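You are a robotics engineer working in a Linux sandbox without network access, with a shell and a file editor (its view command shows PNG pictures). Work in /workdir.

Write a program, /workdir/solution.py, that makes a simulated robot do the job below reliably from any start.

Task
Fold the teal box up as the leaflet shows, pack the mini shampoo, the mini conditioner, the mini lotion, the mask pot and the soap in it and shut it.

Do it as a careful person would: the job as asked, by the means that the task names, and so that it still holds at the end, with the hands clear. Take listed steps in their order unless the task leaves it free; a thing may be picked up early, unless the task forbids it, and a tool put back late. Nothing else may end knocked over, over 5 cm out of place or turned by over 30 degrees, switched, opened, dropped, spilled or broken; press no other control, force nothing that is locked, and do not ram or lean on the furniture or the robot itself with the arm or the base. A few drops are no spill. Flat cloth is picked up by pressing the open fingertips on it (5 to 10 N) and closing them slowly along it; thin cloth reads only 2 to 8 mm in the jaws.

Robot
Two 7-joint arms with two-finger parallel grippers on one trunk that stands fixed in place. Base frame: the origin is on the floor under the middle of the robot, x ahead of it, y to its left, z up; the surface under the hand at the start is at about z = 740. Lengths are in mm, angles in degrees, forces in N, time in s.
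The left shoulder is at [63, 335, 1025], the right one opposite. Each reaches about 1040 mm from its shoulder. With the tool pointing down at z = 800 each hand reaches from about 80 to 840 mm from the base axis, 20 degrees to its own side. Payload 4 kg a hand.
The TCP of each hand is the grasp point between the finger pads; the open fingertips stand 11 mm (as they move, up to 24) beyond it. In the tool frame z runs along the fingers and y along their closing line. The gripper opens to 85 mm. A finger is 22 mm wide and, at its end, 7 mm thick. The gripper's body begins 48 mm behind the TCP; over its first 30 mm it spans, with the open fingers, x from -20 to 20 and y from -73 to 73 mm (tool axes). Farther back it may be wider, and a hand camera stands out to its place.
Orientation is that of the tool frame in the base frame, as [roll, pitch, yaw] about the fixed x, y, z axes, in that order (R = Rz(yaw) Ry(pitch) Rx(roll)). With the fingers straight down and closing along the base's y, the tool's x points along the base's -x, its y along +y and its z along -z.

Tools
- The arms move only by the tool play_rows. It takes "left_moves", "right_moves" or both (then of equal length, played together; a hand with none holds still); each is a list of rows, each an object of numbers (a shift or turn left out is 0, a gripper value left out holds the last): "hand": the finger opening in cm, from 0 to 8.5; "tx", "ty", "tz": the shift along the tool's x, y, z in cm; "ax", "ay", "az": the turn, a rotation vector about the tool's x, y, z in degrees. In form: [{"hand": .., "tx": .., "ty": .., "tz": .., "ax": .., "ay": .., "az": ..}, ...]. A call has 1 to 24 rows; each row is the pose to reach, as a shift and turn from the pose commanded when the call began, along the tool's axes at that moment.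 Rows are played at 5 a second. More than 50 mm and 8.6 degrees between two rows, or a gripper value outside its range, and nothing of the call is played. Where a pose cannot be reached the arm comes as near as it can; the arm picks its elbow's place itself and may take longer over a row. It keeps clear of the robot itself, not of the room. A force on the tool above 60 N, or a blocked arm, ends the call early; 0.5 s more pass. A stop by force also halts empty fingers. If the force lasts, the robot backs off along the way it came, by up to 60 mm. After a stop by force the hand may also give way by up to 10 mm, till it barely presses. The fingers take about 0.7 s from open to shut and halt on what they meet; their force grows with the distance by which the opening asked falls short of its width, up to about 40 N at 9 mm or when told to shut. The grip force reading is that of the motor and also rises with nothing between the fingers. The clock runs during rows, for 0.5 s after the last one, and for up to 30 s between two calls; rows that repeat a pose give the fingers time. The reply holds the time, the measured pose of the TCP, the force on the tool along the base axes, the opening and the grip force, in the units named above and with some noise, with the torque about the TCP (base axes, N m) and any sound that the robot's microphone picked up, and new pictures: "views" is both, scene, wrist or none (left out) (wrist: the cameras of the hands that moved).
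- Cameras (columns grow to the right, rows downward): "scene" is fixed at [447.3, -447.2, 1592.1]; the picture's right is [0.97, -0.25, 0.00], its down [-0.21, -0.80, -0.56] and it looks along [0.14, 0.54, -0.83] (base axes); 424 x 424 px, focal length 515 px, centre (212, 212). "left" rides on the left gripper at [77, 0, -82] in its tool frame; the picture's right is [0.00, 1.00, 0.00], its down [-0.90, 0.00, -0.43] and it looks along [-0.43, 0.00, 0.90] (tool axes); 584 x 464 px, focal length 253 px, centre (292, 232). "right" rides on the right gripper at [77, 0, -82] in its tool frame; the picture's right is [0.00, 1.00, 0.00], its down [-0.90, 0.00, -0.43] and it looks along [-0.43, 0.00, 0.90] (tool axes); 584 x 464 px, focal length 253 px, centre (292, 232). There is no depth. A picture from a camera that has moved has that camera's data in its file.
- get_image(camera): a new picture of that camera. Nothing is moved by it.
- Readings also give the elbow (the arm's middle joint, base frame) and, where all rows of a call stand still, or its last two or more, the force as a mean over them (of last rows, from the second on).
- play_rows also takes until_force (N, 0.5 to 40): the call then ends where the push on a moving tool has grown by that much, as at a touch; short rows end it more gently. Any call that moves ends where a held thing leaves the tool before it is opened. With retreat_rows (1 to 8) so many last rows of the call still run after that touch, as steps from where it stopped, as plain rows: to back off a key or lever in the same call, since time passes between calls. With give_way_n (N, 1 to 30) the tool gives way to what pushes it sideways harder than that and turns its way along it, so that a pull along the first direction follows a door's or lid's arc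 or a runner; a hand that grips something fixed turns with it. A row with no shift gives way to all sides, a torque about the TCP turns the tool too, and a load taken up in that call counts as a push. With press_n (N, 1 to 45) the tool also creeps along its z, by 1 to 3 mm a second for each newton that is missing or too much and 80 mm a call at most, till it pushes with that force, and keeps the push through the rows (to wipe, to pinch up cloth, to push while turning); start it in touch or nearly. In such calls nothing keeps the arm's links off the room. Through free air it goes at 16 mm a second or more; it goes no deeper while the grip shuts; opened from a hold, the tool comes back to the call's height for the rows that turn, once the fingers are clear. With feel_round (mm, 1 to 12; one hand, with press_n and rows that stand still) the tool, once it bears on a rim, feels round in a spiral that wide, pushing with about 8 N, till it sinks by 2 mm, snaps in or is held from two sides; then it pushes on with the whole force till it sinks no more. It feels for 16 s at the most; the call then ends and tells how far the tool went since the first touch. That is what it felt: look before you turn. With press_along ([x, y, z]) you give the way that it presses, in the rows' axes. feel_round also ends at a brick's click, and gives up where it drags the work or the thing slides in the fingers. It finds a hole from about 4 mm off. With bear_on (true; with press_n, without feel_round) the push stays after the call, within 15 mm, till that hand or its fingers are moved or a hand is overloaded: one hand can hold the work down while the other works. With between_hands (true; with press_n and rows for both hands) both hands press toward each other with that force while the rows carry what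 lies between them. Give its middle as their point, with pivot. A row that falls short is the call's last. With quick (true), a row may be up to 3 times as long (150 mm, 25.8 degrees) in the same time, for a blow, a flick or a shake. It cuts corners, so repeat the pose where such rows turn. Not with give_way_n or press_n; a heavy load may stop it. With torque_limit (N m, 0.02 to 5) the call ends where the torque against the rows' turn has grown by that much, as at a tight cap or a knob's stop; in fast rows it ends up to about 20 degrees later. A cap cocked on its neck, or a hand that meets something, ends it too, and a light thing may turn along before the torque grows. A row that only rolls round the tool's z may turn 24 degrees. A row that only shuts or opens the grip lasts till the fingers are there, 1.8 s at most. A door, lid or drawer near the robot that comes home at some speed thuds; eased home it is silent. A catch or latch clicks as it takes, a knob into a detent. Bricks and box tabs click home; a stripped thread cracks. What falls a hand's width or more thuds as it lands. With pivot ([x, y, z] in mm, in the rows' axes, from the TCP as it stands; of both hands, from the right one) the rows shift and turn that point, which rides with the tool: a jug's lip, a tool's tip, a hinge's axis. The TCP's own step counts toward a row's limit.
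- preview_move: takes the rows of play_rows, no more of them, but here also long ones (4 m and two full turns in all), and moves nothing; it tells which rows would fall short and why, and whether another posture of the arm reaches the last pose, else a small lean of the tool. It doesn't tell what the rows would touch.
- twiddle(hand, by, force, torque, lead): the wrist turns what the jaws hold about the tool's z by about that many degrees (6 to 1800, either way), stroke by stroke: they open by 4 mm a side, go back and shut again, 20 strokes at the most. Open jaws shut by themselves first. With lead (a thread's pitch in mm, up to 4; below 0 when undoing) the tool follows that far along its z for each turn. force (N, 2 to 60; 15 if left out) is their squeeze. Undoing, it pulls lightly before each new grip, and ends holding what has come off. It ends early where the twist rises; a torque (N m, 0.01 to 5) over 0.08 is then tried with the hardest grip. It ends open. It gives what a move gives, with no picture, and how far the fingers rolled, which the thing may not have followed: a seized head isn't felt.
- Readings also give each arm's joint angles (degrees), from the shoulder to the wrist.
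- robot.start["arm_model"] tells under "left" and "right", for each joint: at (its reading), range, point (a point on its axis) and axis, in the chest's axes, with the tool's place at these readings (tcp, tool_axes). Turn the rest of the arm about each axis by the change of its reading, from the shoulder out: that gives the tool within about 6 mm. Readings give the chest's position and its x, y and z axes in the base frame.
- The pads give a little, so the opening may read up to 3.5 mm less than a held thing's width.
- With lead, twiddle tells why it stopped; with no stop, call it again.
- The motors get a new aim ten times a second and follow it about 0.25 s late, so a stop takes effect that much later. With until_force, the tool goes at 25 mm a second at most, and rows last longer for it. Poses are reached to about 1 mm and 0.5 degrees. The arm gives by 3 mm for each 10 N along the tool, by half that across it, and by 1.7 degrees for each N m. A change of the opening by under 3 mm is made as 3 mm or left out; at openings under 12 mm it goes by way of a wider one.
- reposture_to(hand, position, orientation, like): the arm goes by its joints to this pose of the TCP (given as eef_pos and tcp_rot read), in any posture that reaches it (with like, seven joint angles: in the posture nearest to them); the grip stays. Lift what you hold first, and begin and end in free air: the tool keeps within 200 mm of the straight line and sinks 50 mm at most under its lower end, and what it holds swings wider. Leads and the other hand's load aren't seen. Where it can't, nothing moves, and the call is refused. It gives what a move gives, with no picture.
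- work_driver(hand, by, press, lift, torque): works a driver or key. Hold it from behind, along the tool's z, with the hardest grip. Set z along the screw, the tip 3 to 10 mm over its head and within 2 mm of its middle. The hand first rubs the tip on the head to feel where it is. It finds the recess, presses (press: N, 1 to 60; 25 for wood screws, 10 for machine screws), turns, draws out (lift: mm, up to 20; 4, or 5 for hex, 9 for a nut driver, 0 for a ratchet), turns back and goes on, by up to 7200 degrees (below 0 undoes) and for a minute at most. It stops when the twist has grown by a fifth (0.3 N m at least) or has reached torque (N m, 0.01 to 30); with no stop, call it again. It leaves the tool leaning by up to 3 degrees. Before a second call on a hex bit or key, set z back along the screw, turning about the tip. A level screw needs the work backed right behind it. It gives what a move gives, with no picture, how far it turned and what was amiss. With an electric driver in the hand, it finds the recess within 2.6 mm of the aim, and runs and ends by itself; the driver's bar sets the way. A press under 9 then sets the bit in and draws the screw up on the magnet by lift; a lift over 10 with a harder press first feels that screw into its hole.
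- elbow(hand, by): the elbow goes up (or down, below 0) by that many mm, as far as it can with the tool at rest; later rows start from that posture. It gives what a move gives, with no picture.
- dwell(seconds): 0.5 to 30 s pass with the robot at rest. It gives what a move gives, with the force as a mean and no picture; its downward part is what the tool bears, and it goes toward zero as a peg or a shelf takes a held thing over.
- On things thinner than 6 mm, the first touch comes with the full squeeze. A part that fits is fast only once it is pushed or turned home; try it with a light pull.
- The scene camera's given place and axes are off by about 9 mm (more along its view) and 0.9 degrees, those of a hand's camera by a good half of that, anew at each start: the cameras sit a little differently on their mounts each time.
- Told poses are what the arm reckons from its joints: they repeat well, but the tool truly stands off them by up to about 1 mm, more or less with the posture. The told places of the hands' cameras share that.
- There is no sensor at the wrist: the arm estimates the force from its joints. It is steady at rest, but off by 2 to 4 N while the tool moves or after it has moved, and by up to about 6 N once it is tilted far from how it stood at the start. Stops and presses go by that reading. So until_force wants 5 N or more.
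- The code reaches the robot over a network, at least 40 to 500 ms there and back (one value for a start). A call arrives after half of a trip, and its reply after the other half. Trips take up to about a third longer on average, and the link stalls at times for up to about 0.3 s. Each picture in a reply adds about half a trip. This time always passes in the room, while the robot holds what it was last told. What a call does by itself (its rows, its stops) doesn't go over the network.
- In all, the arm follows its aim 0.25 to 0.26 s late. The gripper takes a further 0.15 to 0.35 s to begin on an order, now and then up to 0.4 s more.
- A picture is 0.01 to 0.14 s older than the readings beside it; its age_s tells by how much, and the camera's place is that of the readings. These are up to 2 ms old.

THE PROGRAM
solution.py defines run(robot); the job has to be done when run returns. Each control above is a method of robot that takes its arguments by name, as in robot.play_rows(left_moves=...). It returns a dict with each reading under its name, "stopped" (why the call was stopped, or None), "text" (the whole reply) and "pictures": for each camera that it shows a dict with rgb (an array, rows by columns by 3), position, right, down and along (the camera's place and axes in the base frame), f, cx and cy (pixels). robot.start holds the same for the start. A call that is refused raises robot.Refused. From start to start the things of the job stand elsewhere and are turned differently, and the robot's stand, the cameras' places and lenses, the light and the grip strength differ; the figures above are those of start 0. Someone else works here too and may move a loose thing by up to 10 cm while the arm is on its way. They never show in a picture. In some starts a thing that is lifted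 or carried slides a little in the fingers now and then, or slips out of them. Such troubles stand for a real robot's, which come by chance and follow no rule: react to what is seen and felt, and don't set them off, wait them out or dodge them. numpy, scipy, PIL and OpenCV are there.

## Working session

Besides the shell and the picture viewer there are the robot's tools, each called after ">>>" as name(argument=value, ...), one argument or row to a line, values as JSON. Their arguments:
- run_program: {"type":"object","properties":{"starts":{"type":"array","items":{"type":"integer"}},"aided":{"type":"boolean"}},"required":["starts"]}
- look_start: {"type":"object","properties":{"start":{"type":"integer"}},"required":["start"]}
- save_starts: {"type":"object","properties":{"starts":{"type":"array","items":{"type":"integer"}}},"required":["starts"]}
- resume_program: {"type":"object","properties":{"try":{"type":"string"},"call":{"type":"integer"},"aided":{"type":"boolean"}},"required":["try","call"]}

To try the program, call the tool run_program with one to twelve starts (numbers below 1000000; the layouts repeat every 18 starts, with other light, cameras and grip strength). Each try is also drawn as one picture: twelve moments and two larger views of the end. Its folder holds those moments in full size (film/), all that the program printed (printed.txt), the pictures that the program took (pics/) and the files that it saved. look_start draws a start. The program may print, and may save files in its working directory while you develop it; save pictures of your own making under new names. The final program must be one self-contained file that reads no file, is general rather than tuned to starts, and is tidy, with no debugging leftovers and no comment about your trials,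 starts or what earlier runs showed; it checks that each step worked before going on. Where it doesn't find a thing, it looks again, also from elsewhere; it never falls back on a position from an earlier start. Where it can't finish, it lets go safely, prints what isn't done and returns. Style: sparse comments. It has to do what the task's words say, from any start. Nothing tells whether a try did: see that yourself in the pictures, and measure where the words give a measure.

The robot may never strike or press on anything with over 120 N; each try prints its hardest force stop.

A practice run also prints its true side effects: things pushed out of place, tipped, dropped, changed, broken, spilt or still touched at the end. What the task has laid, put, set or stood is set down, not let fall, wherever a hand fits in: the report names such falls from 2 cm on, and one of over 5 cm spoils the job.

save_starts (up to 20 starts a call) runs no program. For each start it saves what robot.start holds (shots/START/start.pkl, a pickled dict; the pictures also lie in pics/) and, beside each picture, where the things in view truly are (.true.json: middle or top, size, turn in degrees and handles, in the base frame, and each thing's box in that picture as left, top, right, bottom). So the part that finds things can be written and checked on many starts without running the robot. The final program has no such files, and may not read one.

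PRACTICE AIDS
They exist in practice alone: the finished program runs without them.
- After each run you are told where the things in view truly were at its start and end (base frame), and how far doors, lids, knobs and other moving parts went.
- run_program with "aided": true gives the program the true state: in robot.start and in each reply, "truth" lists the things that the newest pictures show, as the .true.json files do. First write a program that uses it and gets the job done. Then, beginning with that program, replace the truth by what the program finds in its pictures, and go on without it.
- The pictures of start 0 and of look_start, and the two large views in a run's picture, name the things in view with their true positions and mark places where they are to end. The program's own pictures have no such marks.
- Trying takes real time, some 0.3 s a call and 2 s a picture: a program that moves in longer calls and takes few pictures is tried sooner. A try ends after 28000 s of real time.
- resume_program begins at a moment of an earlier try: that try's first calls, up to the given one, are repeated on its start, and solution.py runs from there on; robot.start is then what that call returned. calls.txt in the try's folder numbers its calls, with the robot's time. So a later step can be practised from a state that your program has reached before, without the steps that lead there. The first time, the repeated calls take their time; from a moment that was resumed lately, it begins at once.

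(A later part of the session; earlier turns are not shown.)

```bash
cd /workdir/dev; ls -la; cat mk.sh; cat kin.py rig.py carton.py dbg.py
```

```text
total 96
drwxr-xr-x 2 agent agent 4096 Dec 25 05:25 .
drwxr-xr-x 8 agent agent 4096 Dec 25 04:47 ..
-rw-r--r-- 1 agent agent 4101 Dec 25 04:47 base0.py
-rw-r--r-- 1 agent agent 2689 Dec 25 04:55 carton.py
-rw-r--r-- 1 agent agent 1722 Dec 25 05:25 dbg.py
-rw-r--r-- 1 agent agent  386 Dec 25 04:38 e1.py
-rw-r--r-- 1 agent agent 1736 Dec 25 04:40 e2.py
-rw-r--r-- 1 agent agent 1714 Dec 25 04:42 e3.py
-rw-r--r-- 1 agent agent 1867 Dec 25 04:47 e4.py
-rw-r--r-- 1 agent agent 1968 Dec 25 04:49 e5.py
-rw-r--r-- 1 agent agent 2606 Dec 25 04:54 kin.py
-rwxr-xr-x 1 agent agent   93 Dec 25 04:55 mk.sh
-rw-r--r-- 1 agent agent  130 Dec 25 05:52 r.py
-rw-r--r-- 1 agent agent  710 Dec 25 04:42 rect.py
-rw-r--r-- 1 agent agent 6824 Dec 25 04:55 rig.py
-rw-r--r-- 1 agent agent  971 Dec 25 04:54 t1.py
-rw-r--r-- 1 agent agent 5206 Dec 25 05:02 x1.py
-rw-r--r-- 1 agent agent  907 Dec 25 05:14 x2.py
-rw-r--r-- 1 agent agent 5738 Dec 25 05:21 x3.py
-rw-r--r-- 1 agent agent 3350 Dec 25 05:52 x4.py
#!/bin/bash
cd /workdir/dev; cat "$@" > ../solution.py; python3 -m py_compile ../solution.py
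import numpy as np
import cv2
from scipy.spatial.transform import Rotation

HANDS = ("left", "right")
UP = np.array([0.0, 0.0, 1.0])


def unit(v):
    v = np.asarray(v, float)
    return v / np.linalg.norm(v)


def rot(axis, degrees):
    return cv2.Rodrigues(unit(axis) * np.radians(degrees))[0]


def rotvec(R):
    return np.degrees(Rotation.from_matrix(R).as_rotvec())


def from_rotvec(w):
    return cv2.Rodrigues(np.radians(np.asarray(w, float)))[0]


def wrap(degrees):
    return (degrees + 180.0) % 360.0 - 180.0


def tool_frame(along, camera):
    """Tool axes with the fingers along `along` and the camera on the side `camera`."""
    z = unit(along)
    x = unit(np.asarray(camera, float) - z * np.dot(camera, z))
    return np.column_stack([x, np.cross(z, x), z])


def tip_length(gap):
    """How far the fingertips stand beyond the TCP at this opening."""
    return 11.2 + 0.885 * (np.sqrt(57.15 ** 2 - (gap / 2 - 4.9) ** 2) - 43.04)


class Chain:
    """Kinematics of one arm."""

    def __init__(self, model, chest, axes):
        axes = np.array(axes, float).T
        self.at = np.array(model["at"], float)
        self.range = np.array(model["range"], float)
        self.point = np.array(model["point"]) @ axes.T + chest
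        self.axis = np.array([unit(axes @ a) for a in model["axis"]])
        self.tcp = axes @ model["tcp"] + chest
        self.tool = Rotation.from_matrix(axes @ np.array(model["tool_axes"]).T).as_matrix()

    def forward(self, q):
        R, t = np.eye(3), np.zeros(3)
        points, axes = np.zeros((7, 3)), np.zeros((7, 3))
        for i in range(7):
            points[i], axes[i] = R @ self.point[i] + t, R @ self.axis[i]
            turn = from_rotvec(axes[i] * (q[i] - self.at[i]))
            R, t = turn @ R, turn @ (t - points[i]) + points[i]
        return R @ self.tcp + t, R @ self.tool, points, axes

    def solve(self, p, R, q, rounds=40):
        """The joint angles nearest to q for a pose, limits aside, and the error left (mm)."""
        q = np.array(q, float)
        for _ in range(rounds):
            p1, R1, points, axes = self.forward(q)
            e = np.r_[(p - p1) / 300.0, np.radians(rotvec(R @ R1.T))]
            size = np.linalg.norm(e)
            if size < 1e-3:
                break
            J = np.vstack([np.cross(axes, p1 - points).T / 300.0, axes.T])
            step = J.T @ np.linalg.solve(J @ J.T + 2e-3 * np.eye(6), e * min(1.0, 0.3 / size))
            q += np.degrees(step)
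        return q, 300.0 * size

    def margin(self, q):
        return np.minimum(q - self.range[:, 0], self.range[:, 1] - q)


class Trouble(Exception):
    pass


class Hand:
    """One arm: its readings, and the pose it was last told to take."""

    def __init__(self, rig, name):
        start = rig.robot.start
        self.rig, self.name = rig, name
        self.side = 1.0 if name == "left" else -1.0
        self.chain = Chain(start["arm_model"][name], np.array(start["chest position"]), start["chest axes"])
        self.aim = self.pose()
        self.opening = min(self.read("finger_gap"), 85.0)
        self.bearing = False

    def read(self, what):
        return np.array(self.rig.last[f"{self.name}_{what}"], float)

    def pose(self):
        return self.read("eef_pos"), Rotation.from_euler("xyz", self.read("tcp_rot"), degrees=True).as_matrix()

    def tip(self):
        p, R = self.pose()
        return p + R[:, 2] * tip_length(self.opening)

    def aimed_tip(self):
        return self.aim[0] + self.aim[1][:, 2] * tip_length(self.opening)

    def sync(self, slack=1.2):
        p, R = self.pose()
        if np.linalg.norm(p - self.aim[0]) > slack or np.linalg.norm(rotvec(R.T @ self.aim[1])) > 0.7:
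            self.aim = (p, R)

    def rows(self, way, step=40.0, turn=8.0):
        """Cuts a way of (fingertip, orientation) points into rows of TCP poses."""
        tip, R = self.aimed_tip(), self.aim[1]
        length, out = tip_length(self.opening), []
        for goal, G in way:
            goal, G = tip if goal is None else np.asarray(goal, float), R if G is None else G
            w = rotvec(G @ R.T)
            n = int(np.ceil(max(np.linalg.norm(goal - tip) / step, np.linalg.norm(w) / turn, 1.0) - 1e-6))
            for k in np.arange(1, n + 1) / n:
                Rk = from_rotvec(w * k) @ R
                out.append((tip + (goal - tip) * k - Rk[:, 2] * length, Rk))
            tip, R = goal, G
        return out

    def move(self, way, step=40.0, turn=8.0, gap=None, **options):
        self.opening = self.opening if gap is None else gap
        return self.rig.play({self: self.rows(way, step, turn)}, {self: gap}, **options)

    def go(self, tip=None, R=None, **options):
        return self.move([(tip, R)], **options)

    def shift(self, by, **options):
        return self.go(self.aimed_tip() + by, **options)

    def wait(self, rows=3, **options):
        return self.move([(None, None)] * rows, **options)

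    def settle(self, tip, R=None):
        """Moves in free air until the measured fingertip is at `tip`."""
        R = self.aim[1] if R is None else R
        for _ in range(3):
            self.sync()
            if np.linalg.norm(self.tip() - tip) < 1.2:
                return
            self.go(tip, R, step=15.0)
        if np.linalg.norm(self.tip() - tip) > 4.0:
            raise Trouble(f"the {self.name} hand cannot reach {np.round(tip)}")

    def trace(self, rows, q=None):
        """Joint angles along the rows, and their least margin to a limit (negative: out of reach)."""
        q = self.read("joint angles") if q is None else q
        least = 180.0
        for p, R in rows:
            q, error = self.chain.solve(p, R, q)
            least = min(least, self.chain.margin(q).min() if error < 2.0 else -error)
        return q, least

    def crossing(self, tip, R, height):
        """A way over `height` to a pose, turning the wrist whichever way its joints allow."""
        start, R0 = self.aimed_tip(), self.aim[1]
        a, b = start.copy(), np.array(tip, float)
        a[2], b[2] = max(a[2], height), max(b[2], height)
        yaw = lambda M: np.degrees(np.arctan2(M[1, 0], M[0, 0]))
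        short = wrap(yaw(R) - yaw(R0))
        best = None
        for spin in (short, short - np.copysign(360.0, short)):
            tilt = rotvec(rot(UP, -spin) @ R @ R0.T)
            n = int(abs(spin) // 60) + 1
            way = [(a, R0)] * int(a[2] > start[2] + 1)
            way += [(a + (b - a) * k, rot(UP, spin * k) @ from_rotvec(tilt * k) @ R0) for k in np.arange(1, n + 1) / n]
            way += [(tip, R)] * int(b[2] > tip[2] + 1)
            least = self.trace(self.rows(way, 80.0, 20.0))[1]
            if best is None or least > best[0]:
                best = (least, way)
            if least > 5.0:
                break
        return best[1]

    def travel(self, tip, R, height, gap=None, **options):
        self.sync()
        self.opening = self.opening if gap is None else gap
        self.move(self.crossing(tip, R, height), step=42.0, gap=gap, **options)
        self.settle(np.asarray(tip, float), R)

    def touch(self, by, force=5.0):
        """Moves until something is felt; tells whether it was."""
        return bool(self.shift(by, step=10.0, until_force=force)["stopped"])

    def bear(self, force, lean=(0.0, 0.0, 0.0)):
        """Presses straight down and keeps doing so; `lean` is the sideways push wanted."""
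        rest = self.read("force")
        down = list(self.aim[1].T @ -UP)
        self.wait(4, press_n=force, press_along=down, bear_on=True)
        for _ in range(2):
            drag = (self.read("force") - rest + lean) * [1, 1, 0]
            if np.linalg.norm(drag) < 2.5:
                break
            self.move([(self.aimed_tip() + drag / 2.2, None), (None, None)], press_n=force, press_along=down, bear_on=True)
        self.bearing = True


class Rig:
    def __init__(self, robot):
        self.robot, self.last = robot, robot.start
        self.left, self.right = Hand(self, "left"), Hand(self, "right")
        self.hands = (self.left, self.right)

    def play(self, rows, gaps=None, views=None, **options):
        total = max(len(r) for r in rows.values())
        rows = {hand: r + r[-1:] * (total - len(r)) for hand, r in rows.items()}
        for first in range(0, total, 24):
            call = dict(options)
            for hand, poses in rows.items():
                p0, R0 = hand.aim
                gap = (gaps or {}).get(hand)
                moves = []
                for p, R in poses[first:first + 24]:
                    values = np.r_[R0.T @ (p - p0) / 10.0, rotvec(R0.T @ R)]
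                    moves.append({k: round(float(v), 3) for k, v in zip(("tx", "ty", "tz", "ax", "ay", "az"), values)})
                    if gap is not None:
                        moves[-1]["hand"] = round(gap / 10.0, 2)
                call[hand.name + "_moves"] = moves
            if views and first + 24 >= total:
                call["views"] = views
            self.last = self.robot.play_rows(**call)
            stopped = self.last["stopped"]
            for hand, poses in rows.items():
                hand.bearing = False
                hand.aim = hand.pose() if stopped or "press_n" in options else poses[first:first + 24][-1]
            if stopped:
                if "as much as was asked" not in stopped: log("STOP", stopped)
                break
        return self.last


TABLE = 740.0
CARD = 3.0


def mirrored(half):
    return half + [(-x, y) for x, y in reversed(half)]


def panel_table():
    """name: (parent, a point of its crease, the way it reaches out when flat, outline), in the flat blank."""
    panels = {
        "base": (None, (0, 0), (0, 1), mirrored([(116.5, -76.5), (116.5, 76.5)])),
        "front wall": ("base", (0, -76.5), (0, -1), mirrored([(116.0, -127.7), (116.0, -76.5)])),
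        "wall top": ("front wall", (0, -127.7), (0, -1), mirrored([(112.0, -134.5), (112.0, -127.7)])),
        "inner wall": ("wall top", (0, -134.5), (0, -1), mirrored([(110.0, -182.0), (112.0, -134.5)])),
        "back wall": ("base", (0, 76.5), (0, 1), mirrored([(114.5, 76.5), (114.5, 127.5)])),
        "lid": ("back wall", (0, 127.5), (0, 1), mirrored([(112.3, 127.5), (112.3, 270.6)])),
        "lid flap": ("lid", (0, 270.6), (0, 1), mirrored([(106.0, 270.6), (95.0, 314.0)])),
    }
    for name, s in (("right", 1), ("left", -1)):
        flip = lambda points: [(s * x, y) for x, y in points][::s]
        panels[f"{name} side"] = ("base", (s * 116.5, 0), (s, 0), flip([(116.5, -73), (167.5, -73), (167.5, 73), (116.5, 73)]))
        ear = [(119.5, 73), (166, 73), (166, 112), (156, 131.5), (119.5, 131.5)]
        panels[f"{name} back ear"] = (f"{name} side", (s * 142.5, 73), (0, 1), flip(ear))
        panels[f"{name} front ear"] = (f"{name} side", (s * 142.5, -73), (0, -1), flip([(x, -y) for x, y in ear[::-1]]))
        wing = [(112.3, 134), (122, 137), (135, 148), (154, 180), (154, 247), (112.3, 264)]
        panels[f"{name} lid wing"] = ("lid", (s * 112.3, 199), (s, 0), flip(wing))
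    return panels


PANELS = panel_table()


class Carton:
    """The box: where it lies and how far each crease is folded."""

    def __init__(self, x, y, yaw):
        self.x, self.y, self.yaw = x, y, yaw
        self.angle = dict.fromkeys(PANELS, 0.0)

    def way(self, x, y, z=0.0):
        return rot(UP, self.yaw) @ np.array([x, y, z], float)

    def at(self, x, y, z=0.0):
        return np.array([self.x, self.y, TABLE]) + self.way(x, y, z)

    def local(self, p):
        return (np.asarray(p) - self.at(0, 0)) @ rot(UP, self.yaw)

    def placing(self, name, angles=None):
        """Rotation and shift that take a point of the flat blank (mid-card at z = 0) to the room."""
        if name == "base":
            return rot(UP, self.yaw), self.at(0, 0, CARD / 2)
        parent, crease, out, _ = PANELS[name]
        R, t = self.placing(parent, angles)
        turn = rot([out[1], -out[0], 0], (angles or {}).get(name, self.angle[name]))
        crease = np.array([*crease, 0.0])
        return R @ turn, t + R @ (crease - turn @ crease)


np.set_printoptions(precision=1, suppress=True, linewidth=250)
_LOG = open("log.txt", "w")
def log(*a): print(*a, file=_LOG, flush=True)
def truth(r): return {t["name"]: t for t in r.get("truth", [])}
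SHORT = {k: "".join(w[0] for w in k.split()) for k in PANELS}
def true_update(rig, box):
    T = truth(rig.last)
    if "teal box" in T:
        box.x, box.y = T["teal box"]["centre"][:2]; box.yaw = T["teal box"]["yaw"]
    for k, v in T.items():
        if "now" in v: box.angle[k[9:]] = v["now"]
def state(tag, rig, box, hands=None):
    T = truth(rig.last); b = T.get("teal box", {})
    s = f"{tag:16s} t={rig.last['time']:.0f} box={b.get('centre')},{b.get('yaw')},{b.get('tilt')} "
    s += " ".join(f"{SHORT[k[9:]]}={v['now']:.0f}" for k, v in sorted(T.items()) if "now" in v and abs(v["now"]) >= 0.5)
    for h in hands or rig.hands:
        s += f" |{h.name[0]} {box.local(h.tip())} F{rot(UP, box.yaw).T @ h.read('force')}"
    snd = [l for l in rig.last["text"].split("\n") if "sound" in l or "heard" in l or "click" in l]
    log(s, *snd)
def snap(rig, *cams):
    for c in cams or ("scene",): rig.last = {**rig.last, **rig.robot.get_image(camera=c)}
def resume(robot, start=8):
    import pickle
    log(list(robot.start.keys()))
    first = dict(robot.start)
    if "arm_model" not in first:
        first["arm_model"] = pickle.load(open(f"/workdir/shots/{start}/start.pkl", "rb"))["arm_model"]
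    first.update(robot.dwell(seconds=0.5))
    robot.start = first
    rig = Rig(robot); box = Carton(0, 0, 0)
    for h in rig.hands:
        if h.opening < 3: h.opening = 0.0
    for c in ("left", "right", "scene"):
        snap(rig, c); true_update(rig, box)
    state("resume", rig, box)
    return rig, box
```

```bash
cd /workdir/dev; cat x3.py x4.py r.py; ls ../runs
```

```text
FINGERTIP = np.array([(sx * 11.0, sy * y, z) for sx in (1, -1) for sy in (1, -1) for y, z in ((6.0, 0.0), (12.4, -7.0))])


def against(point, normal, R):
    """Where the tip of the shut fingers is when they touch a face at `point`."""
    corners = FINGERTIP @ R.T
    depth = corners @ normal
    weight = np.exp(-(depth - depth.min()) / 2.0)
    corner = weight @ corners / weight.sum()
    return point - corner - normal * (depth.min() - corner @ normal)


def flap_tip(box, name, angles, R, overlap=18.0, along=0.0):
    """The fingertip's place for pushing a panel near its edge, and the panel's outer normal."""
    Rp, t = box.placing(name, angles)
    _, crease, out, outline = PANELS[name]
    out = np.array([*out, 0.0])
    length = max((np.array(outline) - crease) @ out[:2])
    edge = Rp @ (np.array([*crease, 0.0]) + out * length + np.cross(UP, out) * along) + t
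    e, n = Rp @ out, -Rp[:, 2]
    if n[2] < 0 and e[2] > 0:
        level = unit(n * [1, 1, 0])
        tip = edge + level * (12.4 + 1.5 * e[2]) - UP * overlap
    else:
        tip = against(edge - e * (overlap - 7.0) + n * 1.5, n, R)
    tip[2] = max(tip[2], TABLE + 4.0)
    return tip, n


def dwell(rig, seconds):
    rig.last = rig.robot.dwell(seconds=seconds)


def hold(rig, box, hand, x, y, away, camera, force=30, lean=(0, 0, 0), tilt=25):
    R = tool_frame(-UP - away * np.tan(np.radians(tilt)), camera)
    hand.travel(box.at(x, y, 18), R, TABLE + 100, gap=0)
    hand.touch(-25 * UP)
    hand.bear(force, np.array(lean))
    true_update(rig, box); state("hold", rig, box)


def let_go(rig, box, hand):
    hand.shift(30 * UP, step=10); hand.sync()


def prise(rig, box, hand, R, crease, out, L, force, upto):
    edge = crease + out * L
    hand.travel(edge + out * 12 + 8 * UP, R, TABLE + 90, gap=0)
    hand.touch(-15 * UP)
    z = hand.tip()[2]
    p = edge + out * 5; p[2] = z
    hand.go(p, step=4)
    along = list(R.T @ -out)
    hand.wait(4, press_n=force, press_along=along); state("pressed", rig, box)
    p = hand.aimed_tip()
    way = [(p + L * (out * (np.cos(t) - 1) + UP * np.sin(t)), None) for t in np.radians(np.linspace(0, upto, 16)[1:])]
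    hand.move(way, press_n=force, press_along=along); state("prised", rig, box)
    hand.shift(out * 35, step=10); hand.sync()
    true_update(rig, box); state("free", rig, box)


def fold(rig, box, hand, name, upto, seconds):
    R = hand.aim[1]
    t0 = box.angle[name]
    out = box.way(*PANELS[name][2])
    p = flap_tip(box, name, {name: t0}, R)[0]
    hand.go(p + out * 10, step=15); hand.settle(p + out * 10)
    way = []
    for t in np.arange(t0, upto, 8).tolist() + [upto]:
        p, n = flap_tip(box, name, {name: t}, R)
        way.append((p - n * (t > 90) * 2, None))
    hand.move(way, step=10); true_update(rig, box); state("folded %d" % upto, rig, box)
    dwell(rig, seconds); state("dwelt", rig, box)
    back = [(flap_tip(box, name, {name: t}, R)[0], None) for t in np.arange(upto, upto * .45, -10)]
    hand.move(back, step=12); hand.shift(out * 10); hand.sync(); true_update(rig, box); state("free", rig, box)


def ear_tip(box, name, R, deg, side=90, r=48, z=18):
    Rp, t = box.placing(name, {name: deg, PANELS[name][0]: side})
    _, crease, out, _ = PANELS[name]
    c = Rp @ [crease[0], crease[1] + out[1] * r, 0] + t
    n = -unit(Rp[:, 2] * [1, 1, 0])
    p = c + n * (1.5 - (FINGERTIP @ R.T @ n).min())
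    p[2] = TABLE + z
    return p, n


def fold_ear(rig, box, hand, name, R, upto, seconds):
    p, n = ear_tip(box, name, R, 0)
    hand.travel(p + n * 22, R, TABLE + 80, gap=0)
    for a, b in ((0, 30), (30, 70), (70, 110), (110, upto)):
        hand.move([(ear_tip(box, name, R, t)[0], None) for t in np.arange(a, b, 10).tolist() + [b]], step=12); state("ear %d" % b, rig, box)
    dwell(rig, seconds)
    hand.move([(ear_tip(box, name, R, t)[0], None) for t in np.arange(upto, upto * .4, -12)] + [(None, None)])
    hand.shift(60 * UP); true_update(rig, box); state("free", rig, box)


def home(rig):
    for h in rig.hands:
        R = tool_frame(-UP, [0, -h.side, 0]); p = np.array([450, h.side * 280, 950.])
        rig.last = rig.robot.reposture_to(hand=h.name, position=list(p), orientation=list(Rotation.from_matrix(R).as_euler("xyz", degrees=True)), like=[-18, 23, -41, 102, 17, 60, 61])
        h.aim = h.pose(); log(h.name, h.read("joint angles"))


def look(rig, box, *cams):
    snap(rig, *cams); true_update(rig, box); state("look", rig, box)


def sides(rig, box, F, K):
    for name, s, pusher, holder in (("right side", 1, K, F), ("left side", -1, F, K)):
        out = box.way(s, 0)
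        cam = box.way(0, 1) * (1 if pusher is F else -1)
        hold(rig, box, holder, -s * 60, 0, cam, -cam, 35, lean=out * 4)
        R = tool_frame(-UP, cam)
        prise(rig, box, pusher, R, box.at(s * 116.5, 0), out, 51, 15, 48)
        look(rig, box, pusher.name)
        fold(rig, box, pusher, name, 135, 5 if s == 1 else 12)
        pusher.travel(box.at(s * 130, 0, 150) - cam * 100, R, TABLE + 100)
        let_go(rig, box, holder)
        holder.travel(box.at(0, 0, 150) + cam * 200, holder.aim[1], TABLE + 100)
    look(rig, box, "left", "right")


def ears(rig, box, F, K):
    for end, sy, pusher, holder in (("back", 1, K, F), ("front", -1, F, K)):
        hold(rig, box, holder, 0, -sy * 40, box.way(0, -sy), box.way(-1, 0), 25)
        R = tool_frame(-UP, box.way(-1, 0))
        for nm in ("right", "left"):
            fold_ear(rig, box, pusher, f"{nm} {end} ear", R, 142, 5)
        pusher.travel(box.at(0, sy * 200, 150), R, TABLE + 100)
        look(rig, box, pusher.name, holder.name)
        if end == "back":
            let_go(rig, box, holder)
            holder.travel(box.at(0, -200, 150), holder.aim[1], TABLE + 100)


def leaning(way, degrees, camera):
    return tool_frame(-UP - way * np.tan(np.radians(degrees)), camera)


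def lift_edge(rig, box, hand, R, edge, out, force, path):
    hand.travel(edge + out * 14 + 8 * UP, R, TABLE + 90, gap=0)
    hand.touch(-15 * UP)
    p = edge + out * 6; p[2] = hand.tip()[2]
    hand.go(p, step=4)
    hand.wait(4, press_n=force, press_along=list(R.T @ -out)); state("pressed", rig, box)
    p = hand.aimed_tip()
    for a, z in path:
        hand.go(p - out * a + UP * z, step=3.5); state("lift", rig, box, [hand])
    hand.shift(out * 50, step=10); hand.sync()
    true_update(rig, box); state("free", rig, box)


def front(rig, box, F, K):
    out = box.way(0, -1)
    let_go(rig, box, K)
    hold(rig, box, K, 0, 0, -out, -out, 40, lean=out * 5, tilt=30)
    R = tool_frame(-UP, box.way(-1, 0))
    lift_edge(rig, box, F, R, box.at(0, -182.5), out, 15, [(1.3, 11), (4.3, 24), (9, 33), (14, 38), (22, 42), (32, 45)])
    look(rig, box, "left")
    R = leaning(out, 15, out)
    A = lambda t, a, b: {"front wall": t, "wall top": a, "inner wall": b}
    corner = lambda y, z: against(box.at(0, y, z), out, R)
    F.travel(corner(-192, 8), R, TABLE + 40)
    for y, z in ((-178, 9), (-165, 16), (-150, 26), (-135, 35), (-126, 36), (-127, 25), (-128, 14)):
        F.go(corner(y, z), step=6); state("curl", rig, box, [F])
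    F.touch(-15 * UP); state("down", rig, box, [F])
    F.wait(4, press_n=22, press_along=list(R.T @ -out)); state("pressed", rig, box)
    p = F.aimed_tip()
    for t in (5, 10, 15, 20, 25, 30, 40, 50, 60):
        F.go(p + 51 * (-out * (1 - np.cos(np.radians(t))) + UP * np.sin(np.radians(t))) - UP * t / 8, step=3.5); state("lift", rig, box, [F])
    F.shift(out * 40, step=10); F.sync(); state("free", rig, box)
    look(rig, box, "left", "right", "scene")


def roll(rig, box, F, K):
    out = box.way(0, -1)
    let_go(rig, box, K)
    hold(rig, box, K, 0, 25, -out, -out, 35, tilt=30)
    R = tool_frame(-UP, box.way(-1, 0))
    gap = 60.0
    # front wall, wall top, inner wall, the touching corner of the inner finger, and how far it is from the last crease
    stages = np.array([(25, 37, 4, 12.4, 7, 38), (60, 38, 4, 12.4, 7, 38), (72, 45, 5, 12.4, 7, 40), (78, 54, 6, 6, 0, 39), (83, 64, 10, 6, 0, 39), (84, 80, 16, 0, 0, 34),
                       (87, 78, 35, 0, 0, 34), (88, 76, 50, 0, 0, 35), (89, 80, 64, 0, 0, 38), (89, 84, 77, 0, 0, 41)], float)
    def place(s):
        Rp, t = box.placing("inner wall", {"front wall": s[0], "wall top": s[1], "inner wall": s[2]})
        return Rp @ [0, -134.5 - s[5], -1.5] + t + out * (gap / 2 + s[3]) - UP * s[4], R
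    p, R = place(stages[0])
    F.travel(p + out * 10, R, TABLE + 60, gap=gap)
    for a, b in zip(stages, stages[1:]):
        F.move([place(a + (b - a) * k) for k in (1 / 3, 2 / 3, 1)], step=10); state(str(b[:3]), rig, box)
    F.move([(box.at(0, -73, 12), None)] * 4, gap=34); state("narrow", rig, box)
    F.move([(box.at(0, -73, 12) - UP * (tip_length(0) - tip_length(10)), None)] * 6, gap=0); state("pinch", rig, box); log(rig.last["text"])
    dwell(rig, 2); state("dwelt", rig, box); log(rig.last["text"])
    look(rig, box, "left", "right", "scene")
    F.move([(box.at(0, -73, 14), None)] * 4, gap=50); state("open", rig, box)
    F.shift(100 * UP); state("up", rig, box)
    look(rig, box, "left", "right", "scene")


def run(robot):
    rig, box = resume(robot)
    F, K = rig.left, rig.right
    look(rig, box, "left")
    roll(rig, box, F, K)
002_start11
003_start0
004_start1
005_start1
006_start1
007_start1
008_start1
009_start8
010_start8
011_start8
012_start14
013_start8
014_start8
015_start8
016_start8
017_start8
018_start8
019_start8
020_start8
021_start8
022_start8
023_start8
```

```bash
cd /workdir/runs; for r in 020 021 022 023; do echo == $r; cut -c1-330 ${r}_start8/log.txt | grep -v "^\[" | grep -v "^left_\|^right_\|^chest" | head -50; done; ls 023_start8 023_start8/pics
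```

```text
== 020
resume           t=253 box=[461.0, 73.0, 741.0],178.0,0 fw=32 iw=4 lbe=79 lfe=80 ls=76 rbe=78 rfe=79 wt=36 |l [   0.1 -142.5   39.2] F[-0.3  1.7 -1. ] |r [-0.9 -1.5  8. ] F[ 1.1  7.6 40. ]
look             t=253 box=[461.0, 73.0, 741.0],178.0,0 fw=32 iw=4 lbe=79 lfe=80 ls=76 rbe=78 rfe=79 wt=36 |l [   0.1 -142.5   39.2] F[-0.3  1.7 -1. ] |r [-0.9 -1.5  8. ] F[ 1.1  7.6 40. ]
hold             t=261 box=[459.0, 73.0, 741.0],178.0,0 fw=31 iw=4 lbe=79 lfe=79 ls=76 rbe=78 rfe=79 wt=36 |l [  -2.1 -142.6   39.1] F[-0.4  1.4 -0.9] |r [-2.7 44.9  8.1] F[-0.8  2.  32.6]
more             t=278 box=[460.0, 74.0, 741.0],178.0,0 fw=89 iw=75 lbe=79 lfe=90 rbe=78 rfe=90 rs=90 wt=88 |l [  0.3 -48.8  14.3] F[-0.7 13.6  3.1] |r [-2.8 43.7  8.2] F[-1.1  0.2 33.1]
time: 277.5
more             t=278 box=[460.0, 75.0, 741.0],178.0,0 fw=89 iw=76 lbe=79 lfe=90 rbe=78 rfe=90 rs=90 wt=88 |l [  0.3 -50.1  14.9] F[-0.7 15.7  3. ] |r [-2.9 42.5  8.3] F[-1.3 -1.  32.1]
time: 278.3
more             t=279 box=[460.0, 76.0, 741.0],178.0,0 fw=89 iw=77 lbe=79 lfe=90 rbe=78 rfe=90 rs=90 wt=87 |l [  0.3 -51.7  15.6] F[ 0.2 17.   4. ] |r [-3.  41.1  7.9] F[-1.9 -2.2 33.3]
time: 279.1
more             t=280 box=[460.0, 78.0, 741.0],178.0,0 fw=89 iw=78 lbe=79 lfe=90 rbe=78 rfe=90 rs=90 wt=86 |l [  0.1 -53.5  15.6] F[-0.4 19.1  4.2] |r [-2.8 40.2  8.2] F[-1.8 -3.  34.3]
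time: 280.0
look             t=280 box=[460.0, 78.0, 741.0],178.0,0 fw=89 iw=79 lbe=79 ls=91 l=-0 rbe=78 rs=90 wt=86 |l [  0.9 -48.4  15.6] F[-0.4 19.1  4.2] |r [-2.  45.2  8.2] F[-1.8 -3.  34.3]
back             t=285 box=[460.0, 78.0, 741.0],178.0,0 fw=89 iw=84 lbe=79 ls=91 l=-0 rbe=78 rs=90 wt=82 |l [  1.  -49.9  15.7] F[-0.3  7.5  6.2] |r [-2.  44.6  8.3] F[-1.9 -4.2 33.9]
back             t=286 box=[460.0, 78.0, 741.0],178.0,0 fw=89 iw=83 lbe=79 ls=91 l=-0 rbe=78 rs=90 wt=82 |l [  1.4 -48.6  13. ] F[1.1 2.8 3.7] |r [-2.  44.6  8.3] F[-1.8 -4.  34. ]
back             t=286 box=[460.0, 78.0, 741.0],178.0,0 fw=88 iw=75 lbe=79 ls=91 l=-0 rbe=78 rs=90 wt=82 |l [  1.8 -42.4  13. ] F[1.1 0.4 2.1] |r [-2.  44.6  8.3] F[-1.7 -3.9 34.1]
up               t=288 box=[460.0, 78.0, 741.0],178.0,0 fw=51 iw=47 lbe=79 ls=80 rbe=78 rs=78 wt=49 |l [  1.9 -43.6 112.8] F[ 0.6  0.1 -0.3] |r [-2.  44.6  8.3] F[-1.9 -3.9 34.3]
look             t=288 box=[460.0, 78.0, 741.0],178.0,0 fw=51 iw=47 lbe=79 lfe=80 ls=80 rbe=78 rfe=79 rs=78 wt=49 |l [  1.9 -43.6 112.8] F[ 0.6  0.1 -0.3] |r [-2.  44.6  8.3] F[-1.9 -3.9 34.3]
== 021
resume           t=275 box=[460.0, 73.0, 741.0],178.0,0 fw=87 iw=60 lbe=79 lfe=90 ls=91 rbe=78 rfe=90 rs=90 wt=81 |l [  1.2 -34.7  24.3] F[-0.8  4.6  2.3] |r [-1.6 44.7  8.2] F[-0.5  1.9 34. ]
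look             t=275 box=[460.0, 73.0, 741.0],178.0,0 fw=87 iw=60 lbe=79 lfe=90 ls=91 rbe=78 rfe=90 rs=90 wt=81 |l [  1.2 -34.7  24.3] F[-0.8  4.6  2.3] |r [-1.6 44.7  8.2] F[-0.5  1.9 34. ]
(89, 72, 85, 58, -12) t=277 box=[460.0, 73.0, 741.0],178.0,0 fw=88 iw=74 lbe=79 lfe=90 ls=91 rbe=78 rfe=90 rs=90 wt=82 |l [  1.1 -43.2  19.1] F[ 2.8  6.2 -0.4] |r [-1.6 44.7  8.2] F[-0.4  1.8 34.1]
(90, 66, 100, 58, -12) t=278 box=[460.0, 73.0, 741.0],178.0,0 fw=89 iw=80 lbe=79 lfe=90 ls=91 rbe=78 rfe=90 rs=90 wt=84 |l [  1.  -48.2  17. ] F[ 1.9  5.1 -1.7] |r [-1.6 44.6  8.2] F[-0.6  1.6 34.1]
(90, 64, 110, 58, -12) t=279 box=[460.0, 73.0, 741.0],178.0,0 fw=89 iw=81 lbe=79 lfe=90 ls=91 rbe=78 rfe=90 rs=90 wt=84 |l [  1.1 -49.5  17. ] F[ 2.  10.1 -0.6] |r [-1.7 44.5  8.2] F[-0.5  1.4 33.8]
(90, 64, 116, 58, -12) t=280 box=[460.0, 74.0, 741.0],178.0,0 fw=89 iw=81 lbe=79 lfe=90 ls=91 rbe=78 rfe=90 rs=90 wt=84 |l [  1.  -50.9  17.3] F[ 2.4 13.   0. ] |r [-2.  43.3  8.1] F[-0.9 -0.1 32.8]
more             t=281 box=[460.0, 75.0, 741.0],178.0,0 fw=89 iw=81 lbe=79 lfe=90 ls=91 rbe=78 rfe=90 rs=90 wt=84 |l [  0.6 -52.4  17.7] F[ 2.6 15.2  0.7] |r [-2.1 42.3  8.4] F[-1.1 -1.3 33.2]
more             t=282 box=[460.0, 77.0, 741.0],177.0,0 fw=89 iw=83 lbe=79 lfe=90 ls=91 rbe=78 rfe=90 rs=90 wt=83 |l [  0.3 -54.   18.7] F[ 0.6 17.7  1. ] |r [-2.2 41.   8.1] F[-1.5 -1.9 34.9]
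more             t=283 box=[460.0, 78.0, 741.0],177.0,0 fw=89 iw=84 lbe=79 lfe=90 ls=91 rbe=78 rfe=90 rs=90 wt=82 |l [  0.4 -55.9  19.1] F[ 0.4 19.2  1.1] |r [-1.8 39.7  8.1] F[-1.7 -3.9 33.3]
more             t=284 box=[460.0, 79.0, 741.0],177.0,0 bw=0 fw=89 iw=86 lbe=79 lfe=90 ls=91 rbe=78 rfe=90 rs=90 wt=81 |l [  0.1 -57.3  19.4] F[ 2.  20.8  3.2] |r [-1.8 39.   7.9] F[-2.2 -5.5 32.5]
more             t=284 box=[460.0, 80.0, 741.0],177.0,0 bw=0 fw=89 iw=87 lbe=79 lfe=90 ls=91 rbe=78 rfe=90 rs=90 wt=80 |l [  0.2 -59.2  20. ] F[ 1.8 21.7  2. ] |r [-2.1 37.6  8.3] F[-1.9 -6.6 34. ]
time: 284.3
left joints allow a turn about the tool's z of: [350.0, -110.0]
down             t=285 box=[460.0, 80.0, 741.0],177.0,0 bw=0 fw=89 iw=89 lbe=79 lfe=90 ls=91 rbe=78 rfe=90 rs=90 wt=79 |l [  0.1 -59.7  20. ] F[ 4.  21.   8.3] |r [-2.1 37.3  8.3] F[-2.1 -6.8 34.2]
down             t=286 box=[460.0, 80.0, 741.0],177.0,0 bw=0 fw=89 iw=89 lbe=79 lfe=90 ls=91 rbe=78 rfe=90 rs=90 wt=79 |l [  0.1 -59.6  19.9] F[ 4.3 20.1 14.4] |r [-2.1 37.3  8.3] F[-2.2 -7.1 33.7]
down             t=287 box=[460.0, 81.0, 741.0],177.0,0 bw=0 fw=89 iw=89 lbe=79 lfe=90 ls=91 rbe=78 rfe=90 wt=79 |l [ -0.6 -59.2  17.5] F[ 4.2 19.7 16.7] |r [-2.1 37.2  8.3] F[-2.4 -7.1 33.9]
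look             t=287 box=[460.0, 81.0, 741.0],177.0,0 bw=0 fw=89 iw=89 lbe=79 ls=91 l=-0 rbe=78 rs=90 wt=79 |l [  0.  -51.2  17.5] F[ 3.9 19.7 16.7] |r [-3.2 45.1  8.3] F[-2.2 -7.1 33.9]
back             t=288 box=[460.0, 81.0, 741.0],177.0,0 bw=0 fw=89 iw=90 lbe=79 ls=91 l=-0 rbe=78 rs=90 wt=79 |l [ -0.5 -50.7  14.4] F[ 2.1 11.9 10. ] |r [-3.2 45.1  8.3] F[-2.  -6.8 33.9]
back             t=289 box=[460.0, 81.0, 741.0],177.0,0 bw=0 fw=89 iw=90 lbe=79 ls=91 l=-0 rbe=78 rs=90 wt=78 |l [ -0.1 -49.6  10.6] F[0.4 4.3 3.9] |r [-3.2 45.1  8.3] F[-1.9 -6.6 34.2]
back             t=290 box=[460.0, 81.0, 741.0],177.0,0 bw=0 fw=89 iw=87 lbe=79 ls=91 l=-0 rbe=78 rs=90 wt=78 |l [  1.  -46.8   8.1] F[ 0.4  0.6 -0.8] |r [-3.2 45.1  8.3] F[-1.9 -6.6 34.1]
back             t=290 box=[460.0, 81.0, 741.0],177.0,0 bw=0 fw=88 iw=81 lbe=79 ls=91 l=-0 rbe=78 rs=90 wt=79 |l [  1.  -41.3   7.3] F[ 0.5 -0.5 -1.5] |r [-3.2 45.1  8.3] F[-1.8 -6.5 34.3]
up               t=292 box=[460.0, 81.0, 741.0],177.0,0 bw=0 fw=51 iw=52 lbe=79 ls=80 l=-0 rbe=78 rs=78 wt=47 |l [  1.  -41.  107.2] F[-0.6 -1.2 -1.2] |r [-3.2 45.2  8.3] F[-1.7 -6.2 34.7]
look             t=292 box=[460.0, 80.0, 741.0],177.0,0 bw=0 fw=51 iw=52 lbe=79 lfe=80 ls=80 l=-0 rbe=78 rfe=79 rs=78 wt=47 |l [  1.  -42.  107.2] F[-0.6 -1.2 -1.2] |r [-3.1 44.2  8.3] F[-1.7 -6.2 34.7]
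== 022
resume           t=281 box=[460.0, 75.0, 741.0],178.0,0 fw=89 iw=81 lbe=79 ls=91 rbe=78 rs=90 wt=84 |l [  0.8 -49.4  17.4] F[ 2.8 12.6  0.8] |r [-1.9 45.   8.2] F[-1.1 -0.5 32.9]
look             t=281 box=[460.0, 75.0, 741.0],178.0,0 fw=89 iw=81 lbe=79 ls=91 rbe=78 rs=90 wt=84 |l [  0.8 -49.4  17.4] F[ 2.8 12.6  0.8] |r [-1.9 45.   8.2] F[-1.1 -0.5 32.9]
more             t=283 box=[460.0, 75.0, 741.0],178.0,0 fw=89 iw=82 lbe=79 ls=91 rbe=78 rs=90 wt=84 |l [  0.7 -50.1  18.5] F[ 1.8 14.  -2.6] |r [-1.9 44.5  7.9] F[-0.9 -1.6 34.8]
more             t=284 box=[460.0, 76.0, 741.0],178.0,0 fw=89 iw=84 lbe=79 ls=91 rbe=78 rs=90 wt=82 |l [  0.5 -52.3  19.9] F[ 1.  14.7 -1.3] |r [-1.9 43.4  8.1] F[-1.7 -3.2 33. ]
more             t=284 box=[460.0, 78.0, 741.0],177.0,0 fw=89 iw=87 lbe=79 ls=91 rbe=78 rs=90 wt=80 |l [ -0.1 -54.8  22.1] F[ 1.8 14.2 -0.5] |r [-2.1 42.3  8.3] F[-2.1 -4.5 32. ]
more             t=285 box=[460.0, 78.0, 741.0],177.0,0 fw=89 iw=88 lbe=79 ls=91 rbe=78 rs=90 wt=80 |l [  0.2 -55.8  22.7] F[ 1.5 16.3 -2.4] |r [-1.8 41.7  8.3] F[-2.  -4.6 34.3]
more             t=286 box=[460.0, 79.0, 741.0],177.0,0 fw=89 iw=90 lbe=79 ls=91 l=-0 rbe=78 rs=90 wt=79 |l [  0.  -57.5  24.5] F[ 1.1 16.5 -2.4] |r [-1.8 40.8  8.3] F[-2.2 -5.5 34. ]
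more             t=287 box=[460.0, 80.0, 741.0],177.0,0 bw=0 fw=89 iw=91 lbe=79 ls=91 l=-0 rbe=78 rs=90 wt=78 |l [  0.4 -59.3  25.8] F[ 1.1 17.9 -2.9] |r [-2.  39.6  8.2] F[-2.4 -6.4 34. ]
more             t=288 box=[460.0, 82.0, 741.0],177.0,0 fw=89 iw=93 lbe=79 ls=91 rbe=78 rs=90 wt=77 |l [  0.4 -61.7  28.3] F[ 1.6 19.6 -0.9] |r [-1.6 38.7  8.1] F[-2.5 -9.2 33.2]
more             t=288 box=[460.0, 82.0, 741.0],177.0,0 fw=89 iw=94 lbe=79 ls=91 l=-0 rbe=78 rs=90 wt=76 |l [  0.4 -62.2  28.9] F[ 0.7 21.4 -3.8] |r [-1.5 38.3  8.1] F[-2.4 -9.6 33.3]
more             t=289 box=[460.0, 83.0, 741.0],177.0,0 fw=89 iw=96 lbe=79 ls=91 l=-0 rbe=78 rs=90 wt=75 |l [  0.2 -64.   30.6] F[ 0.6 22.  -2.8] |r [-1.5 37.4  8.3] F[ -2.2 -10.6  33.1]
more             t=290 box=[460.0, 84.0, 741.0],177.0,0 fw=89 iw=98 lbe=79 ls=91 l=-0 rbe=78 rs=90 wt=74 |l [  0.2 -65.6  31.8] F[ 0.9 23.6 -4. ] |r [-1.3 36.8  8.1] F[ -2.  -11.8  33.1]
time: 290.2
left joints allow a turn about the tool's z of: [350.0, -110.0]
look             t=290 box=[460.0, 84.0, 741.0],177.0,0 fw=89 iw=99 lbe=79 ls=91 l=-0 rbe=78 rs=90 wt=73 |l [  0.9 -56.6  31.8] F[ 0.5 23.7 -4. ] |r [-2.4 45.7  8.1] F[ -1.8 -11.8  33.1]
back             t=292 box=[460.0, 85.0, 741.0],177.0,0 fw=89 iw=100 lbe=79 ls=91 l=-0 rbe=78 rs=90 wt=73 |l [  0.9 -57.2  31.8] F[-0.2 12.5 -1.7] |r [-2.4 45.4  8.1] F[ -1.9 -12.1  32.7]
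back             t=293 box=[460.0, 85.0, 741.0],177.0,0 fw=89 iw=100 lbe=79 ls=91 rbe=78 rs=90 wt=73 |l [  0.9 -56.8  31.6] F[-0.5  2.4  0.5] |r [-2.5 45.6  8.1] F[ -1.9 -11.7  32.9]
back             t=293 box=[460.0, 84.0, 741.0],177.0,0 fw=87 iw=81 lbe=79 ls=90 rbe=78 rs=90 wt=72 |l [  0.6 -49.   32.1] F[0.1 1.2 2.6] |r [-2.4 45.8  8.1] F[ -1.9 -11.4  33.1]
back             t=294 box=[460.0, 84.0, 741.0],177.0,0 fw=86 iw=75 lbe=79 ls=90 rbe=78 rs=89 wt=67 |l [  1.  -42.8  31.4] F[ 1.1 -0.   2.4] |r [-2.5 46.   8.1] F[ -1.6 -11.1  33.3]
up               t=296 box=[460.0, 84.0, 741.0],177.0,0 fw=51 iw=57 lbe=79 ls=80 rbe=78 rs=78 wt=47 |l [  1.  -41.6 131.4] F[-0.6  0.5 -0.6] |r [-2.5 46.2  8.2] F[ -1.6 -10.2  33.8]
look             t=296 box=[460.0, 84.0, 741.0],177.0,0 fw=51 iw=57 lbe=79 ls=80 rbe=78 rfe=79 rs=78 wt=47 |l [  1.  -41.6 131.4] F[-0.6  0.5 -0.6] |r [-2.5 46.2  8.2] F[ -1.6 -10.2  33.8]
== 023
resume           t=253 box=[461.0, 73.0, 741.0],178.0,0 fw=32 iw=4 lbe=79 lfe=80 ls=76 rbe=78 rfe=79 wt=36 |l [   0.1 -142.5   39.2] F[-0.3  1.7 -1. ] |r [-0.9 -1.5  8. ] F[ 1.1  7.6 40. ]
look             t=253 box=[461.0, 73.0, 741.0],178.0,0 fw=32 iw=4 lbe=79 lfe=80 ls=76 rbe=78 rfe=79 wt=36 |l [   0.1 -142.5   39.2] F[-0.3  1.7 -1. ] |r [-0.9 -1.5  8. ] F[ 1.1  7.6 40. ]
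hold             t=261 box=[460.0, 73.0, 741.0],178.0,0 fw=31 iw=4 lbe=79 lfe=79 ls=76 rbe=78 rfe=79 wt=36 |l [  -1.1 -142.6   39.1] F[-0.3  1.5 -0.9] |r [-1.6 24.6  8.2] F[-0.5  0.4 34. ]
STOP stopped in row 3 (left hand): the held thing left the tool; the commanded pose is now the measured one
narrow           t=280 box=[460.0, 69.0, 741.0],178.0,0 fw=44 iw=3 lbe=79 lfe=79 ls=80 rbe=78 rfe=79 wt=53 |l [ -1.3 -87.6  20.3] F[  3.8 -28.1  23.5] |r [-2.5 28.   8.1] F[-0.6  5.7 34.9]
pinch            t=282 box=[461.0, 69.0, 741.0],178.0,0 fw=53 iw=1 lbe=79 lfe=80 ls=80 rbe=78 rfe=79 wt=42 |l [ -1.6 -87.7  25.1] F[  6.2 -29.2  32.5] |r [-2.7 28.4  8.1] F[-0.6  6.3 34.7]
time: 282.1
left joints allow a turn about the tool's z of: [260.0, -210.0]
dwelt            t=285 box=[461.0, 69.0, 741.0],178.0,0 fw=57 lbe=79 lfe=81 ls=79 rbe=78 rfe=80 wt=39 |l [ -1.6 -85.8  27. ] F[  6.6 -27.6  36. ] |r [-2.8 28.7  8.2] F[-0.5  7.  35.4]
time: 284.8
look             t=285 box=[461.0, 69.0, 741.0],178.0,0 fw=57 lbe=79 lfe=81 ls=79 rbe=78 rfe=80 rs=77 wt=38 |l [ -0.4 -89.7  27. ] F[  6.6 -27.6  36. ] |r [-1.6 24.7  8.2] F[-0.5  7.  35.4]
open             t=287 box=[461.0, 68.0, 741.0],178.0,0 fw=49 iw=2 lbe=79 lfe=80 ls=79 rbe=78 rfe=79 rs=77 wt=58 |l [ -1.  -83.   22.6] F[  4.1 -21.3  22.8] |r [-1.6 24.9  8.2] F[-0.4  7.  35.1]
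up               t=289 box=[461.0, 68.0, 741.0],178.0,0 fw=38 iw=3 lbe=79 lfe=80 ls=77 rbe=78 rfe=79 rs=75 wt=47 |l [  0.2 -71.6 113.5] F[-0.8 -1.3 -1.1] |r [-1.7 24.9  8.2] F[-0.3  6.6 35.5]
look             t=289 box=[461.0, 68.0, 741.0],178.0,0 fw=38 iw=3 lbe=79 lfe=80 ls=77 rbe=78 rfe=79 rs=75 wt=47 |l [  0.2 -72.6 113.5] F[-0.8 -1.3 -1.1] |r [-1.7 23.9  8.2] F[-0.3  6.6 35.5]
023_start8:
calls.txt
film
film.png
log.txt
pics
printed.txt
solution.py

023_start8/pics:
181_left.json
181_left.png
182_right.json
182_right.png
183_scene.json
183_scene.png
184_left.json
184_left.png
206_left.json
206_left.png
207_right.json
207_right.png
208_scene.json
208_scene.png
211_left.json
211_left.png
212_right.json
212_right.png
213_scene.json
213_scene.png
```

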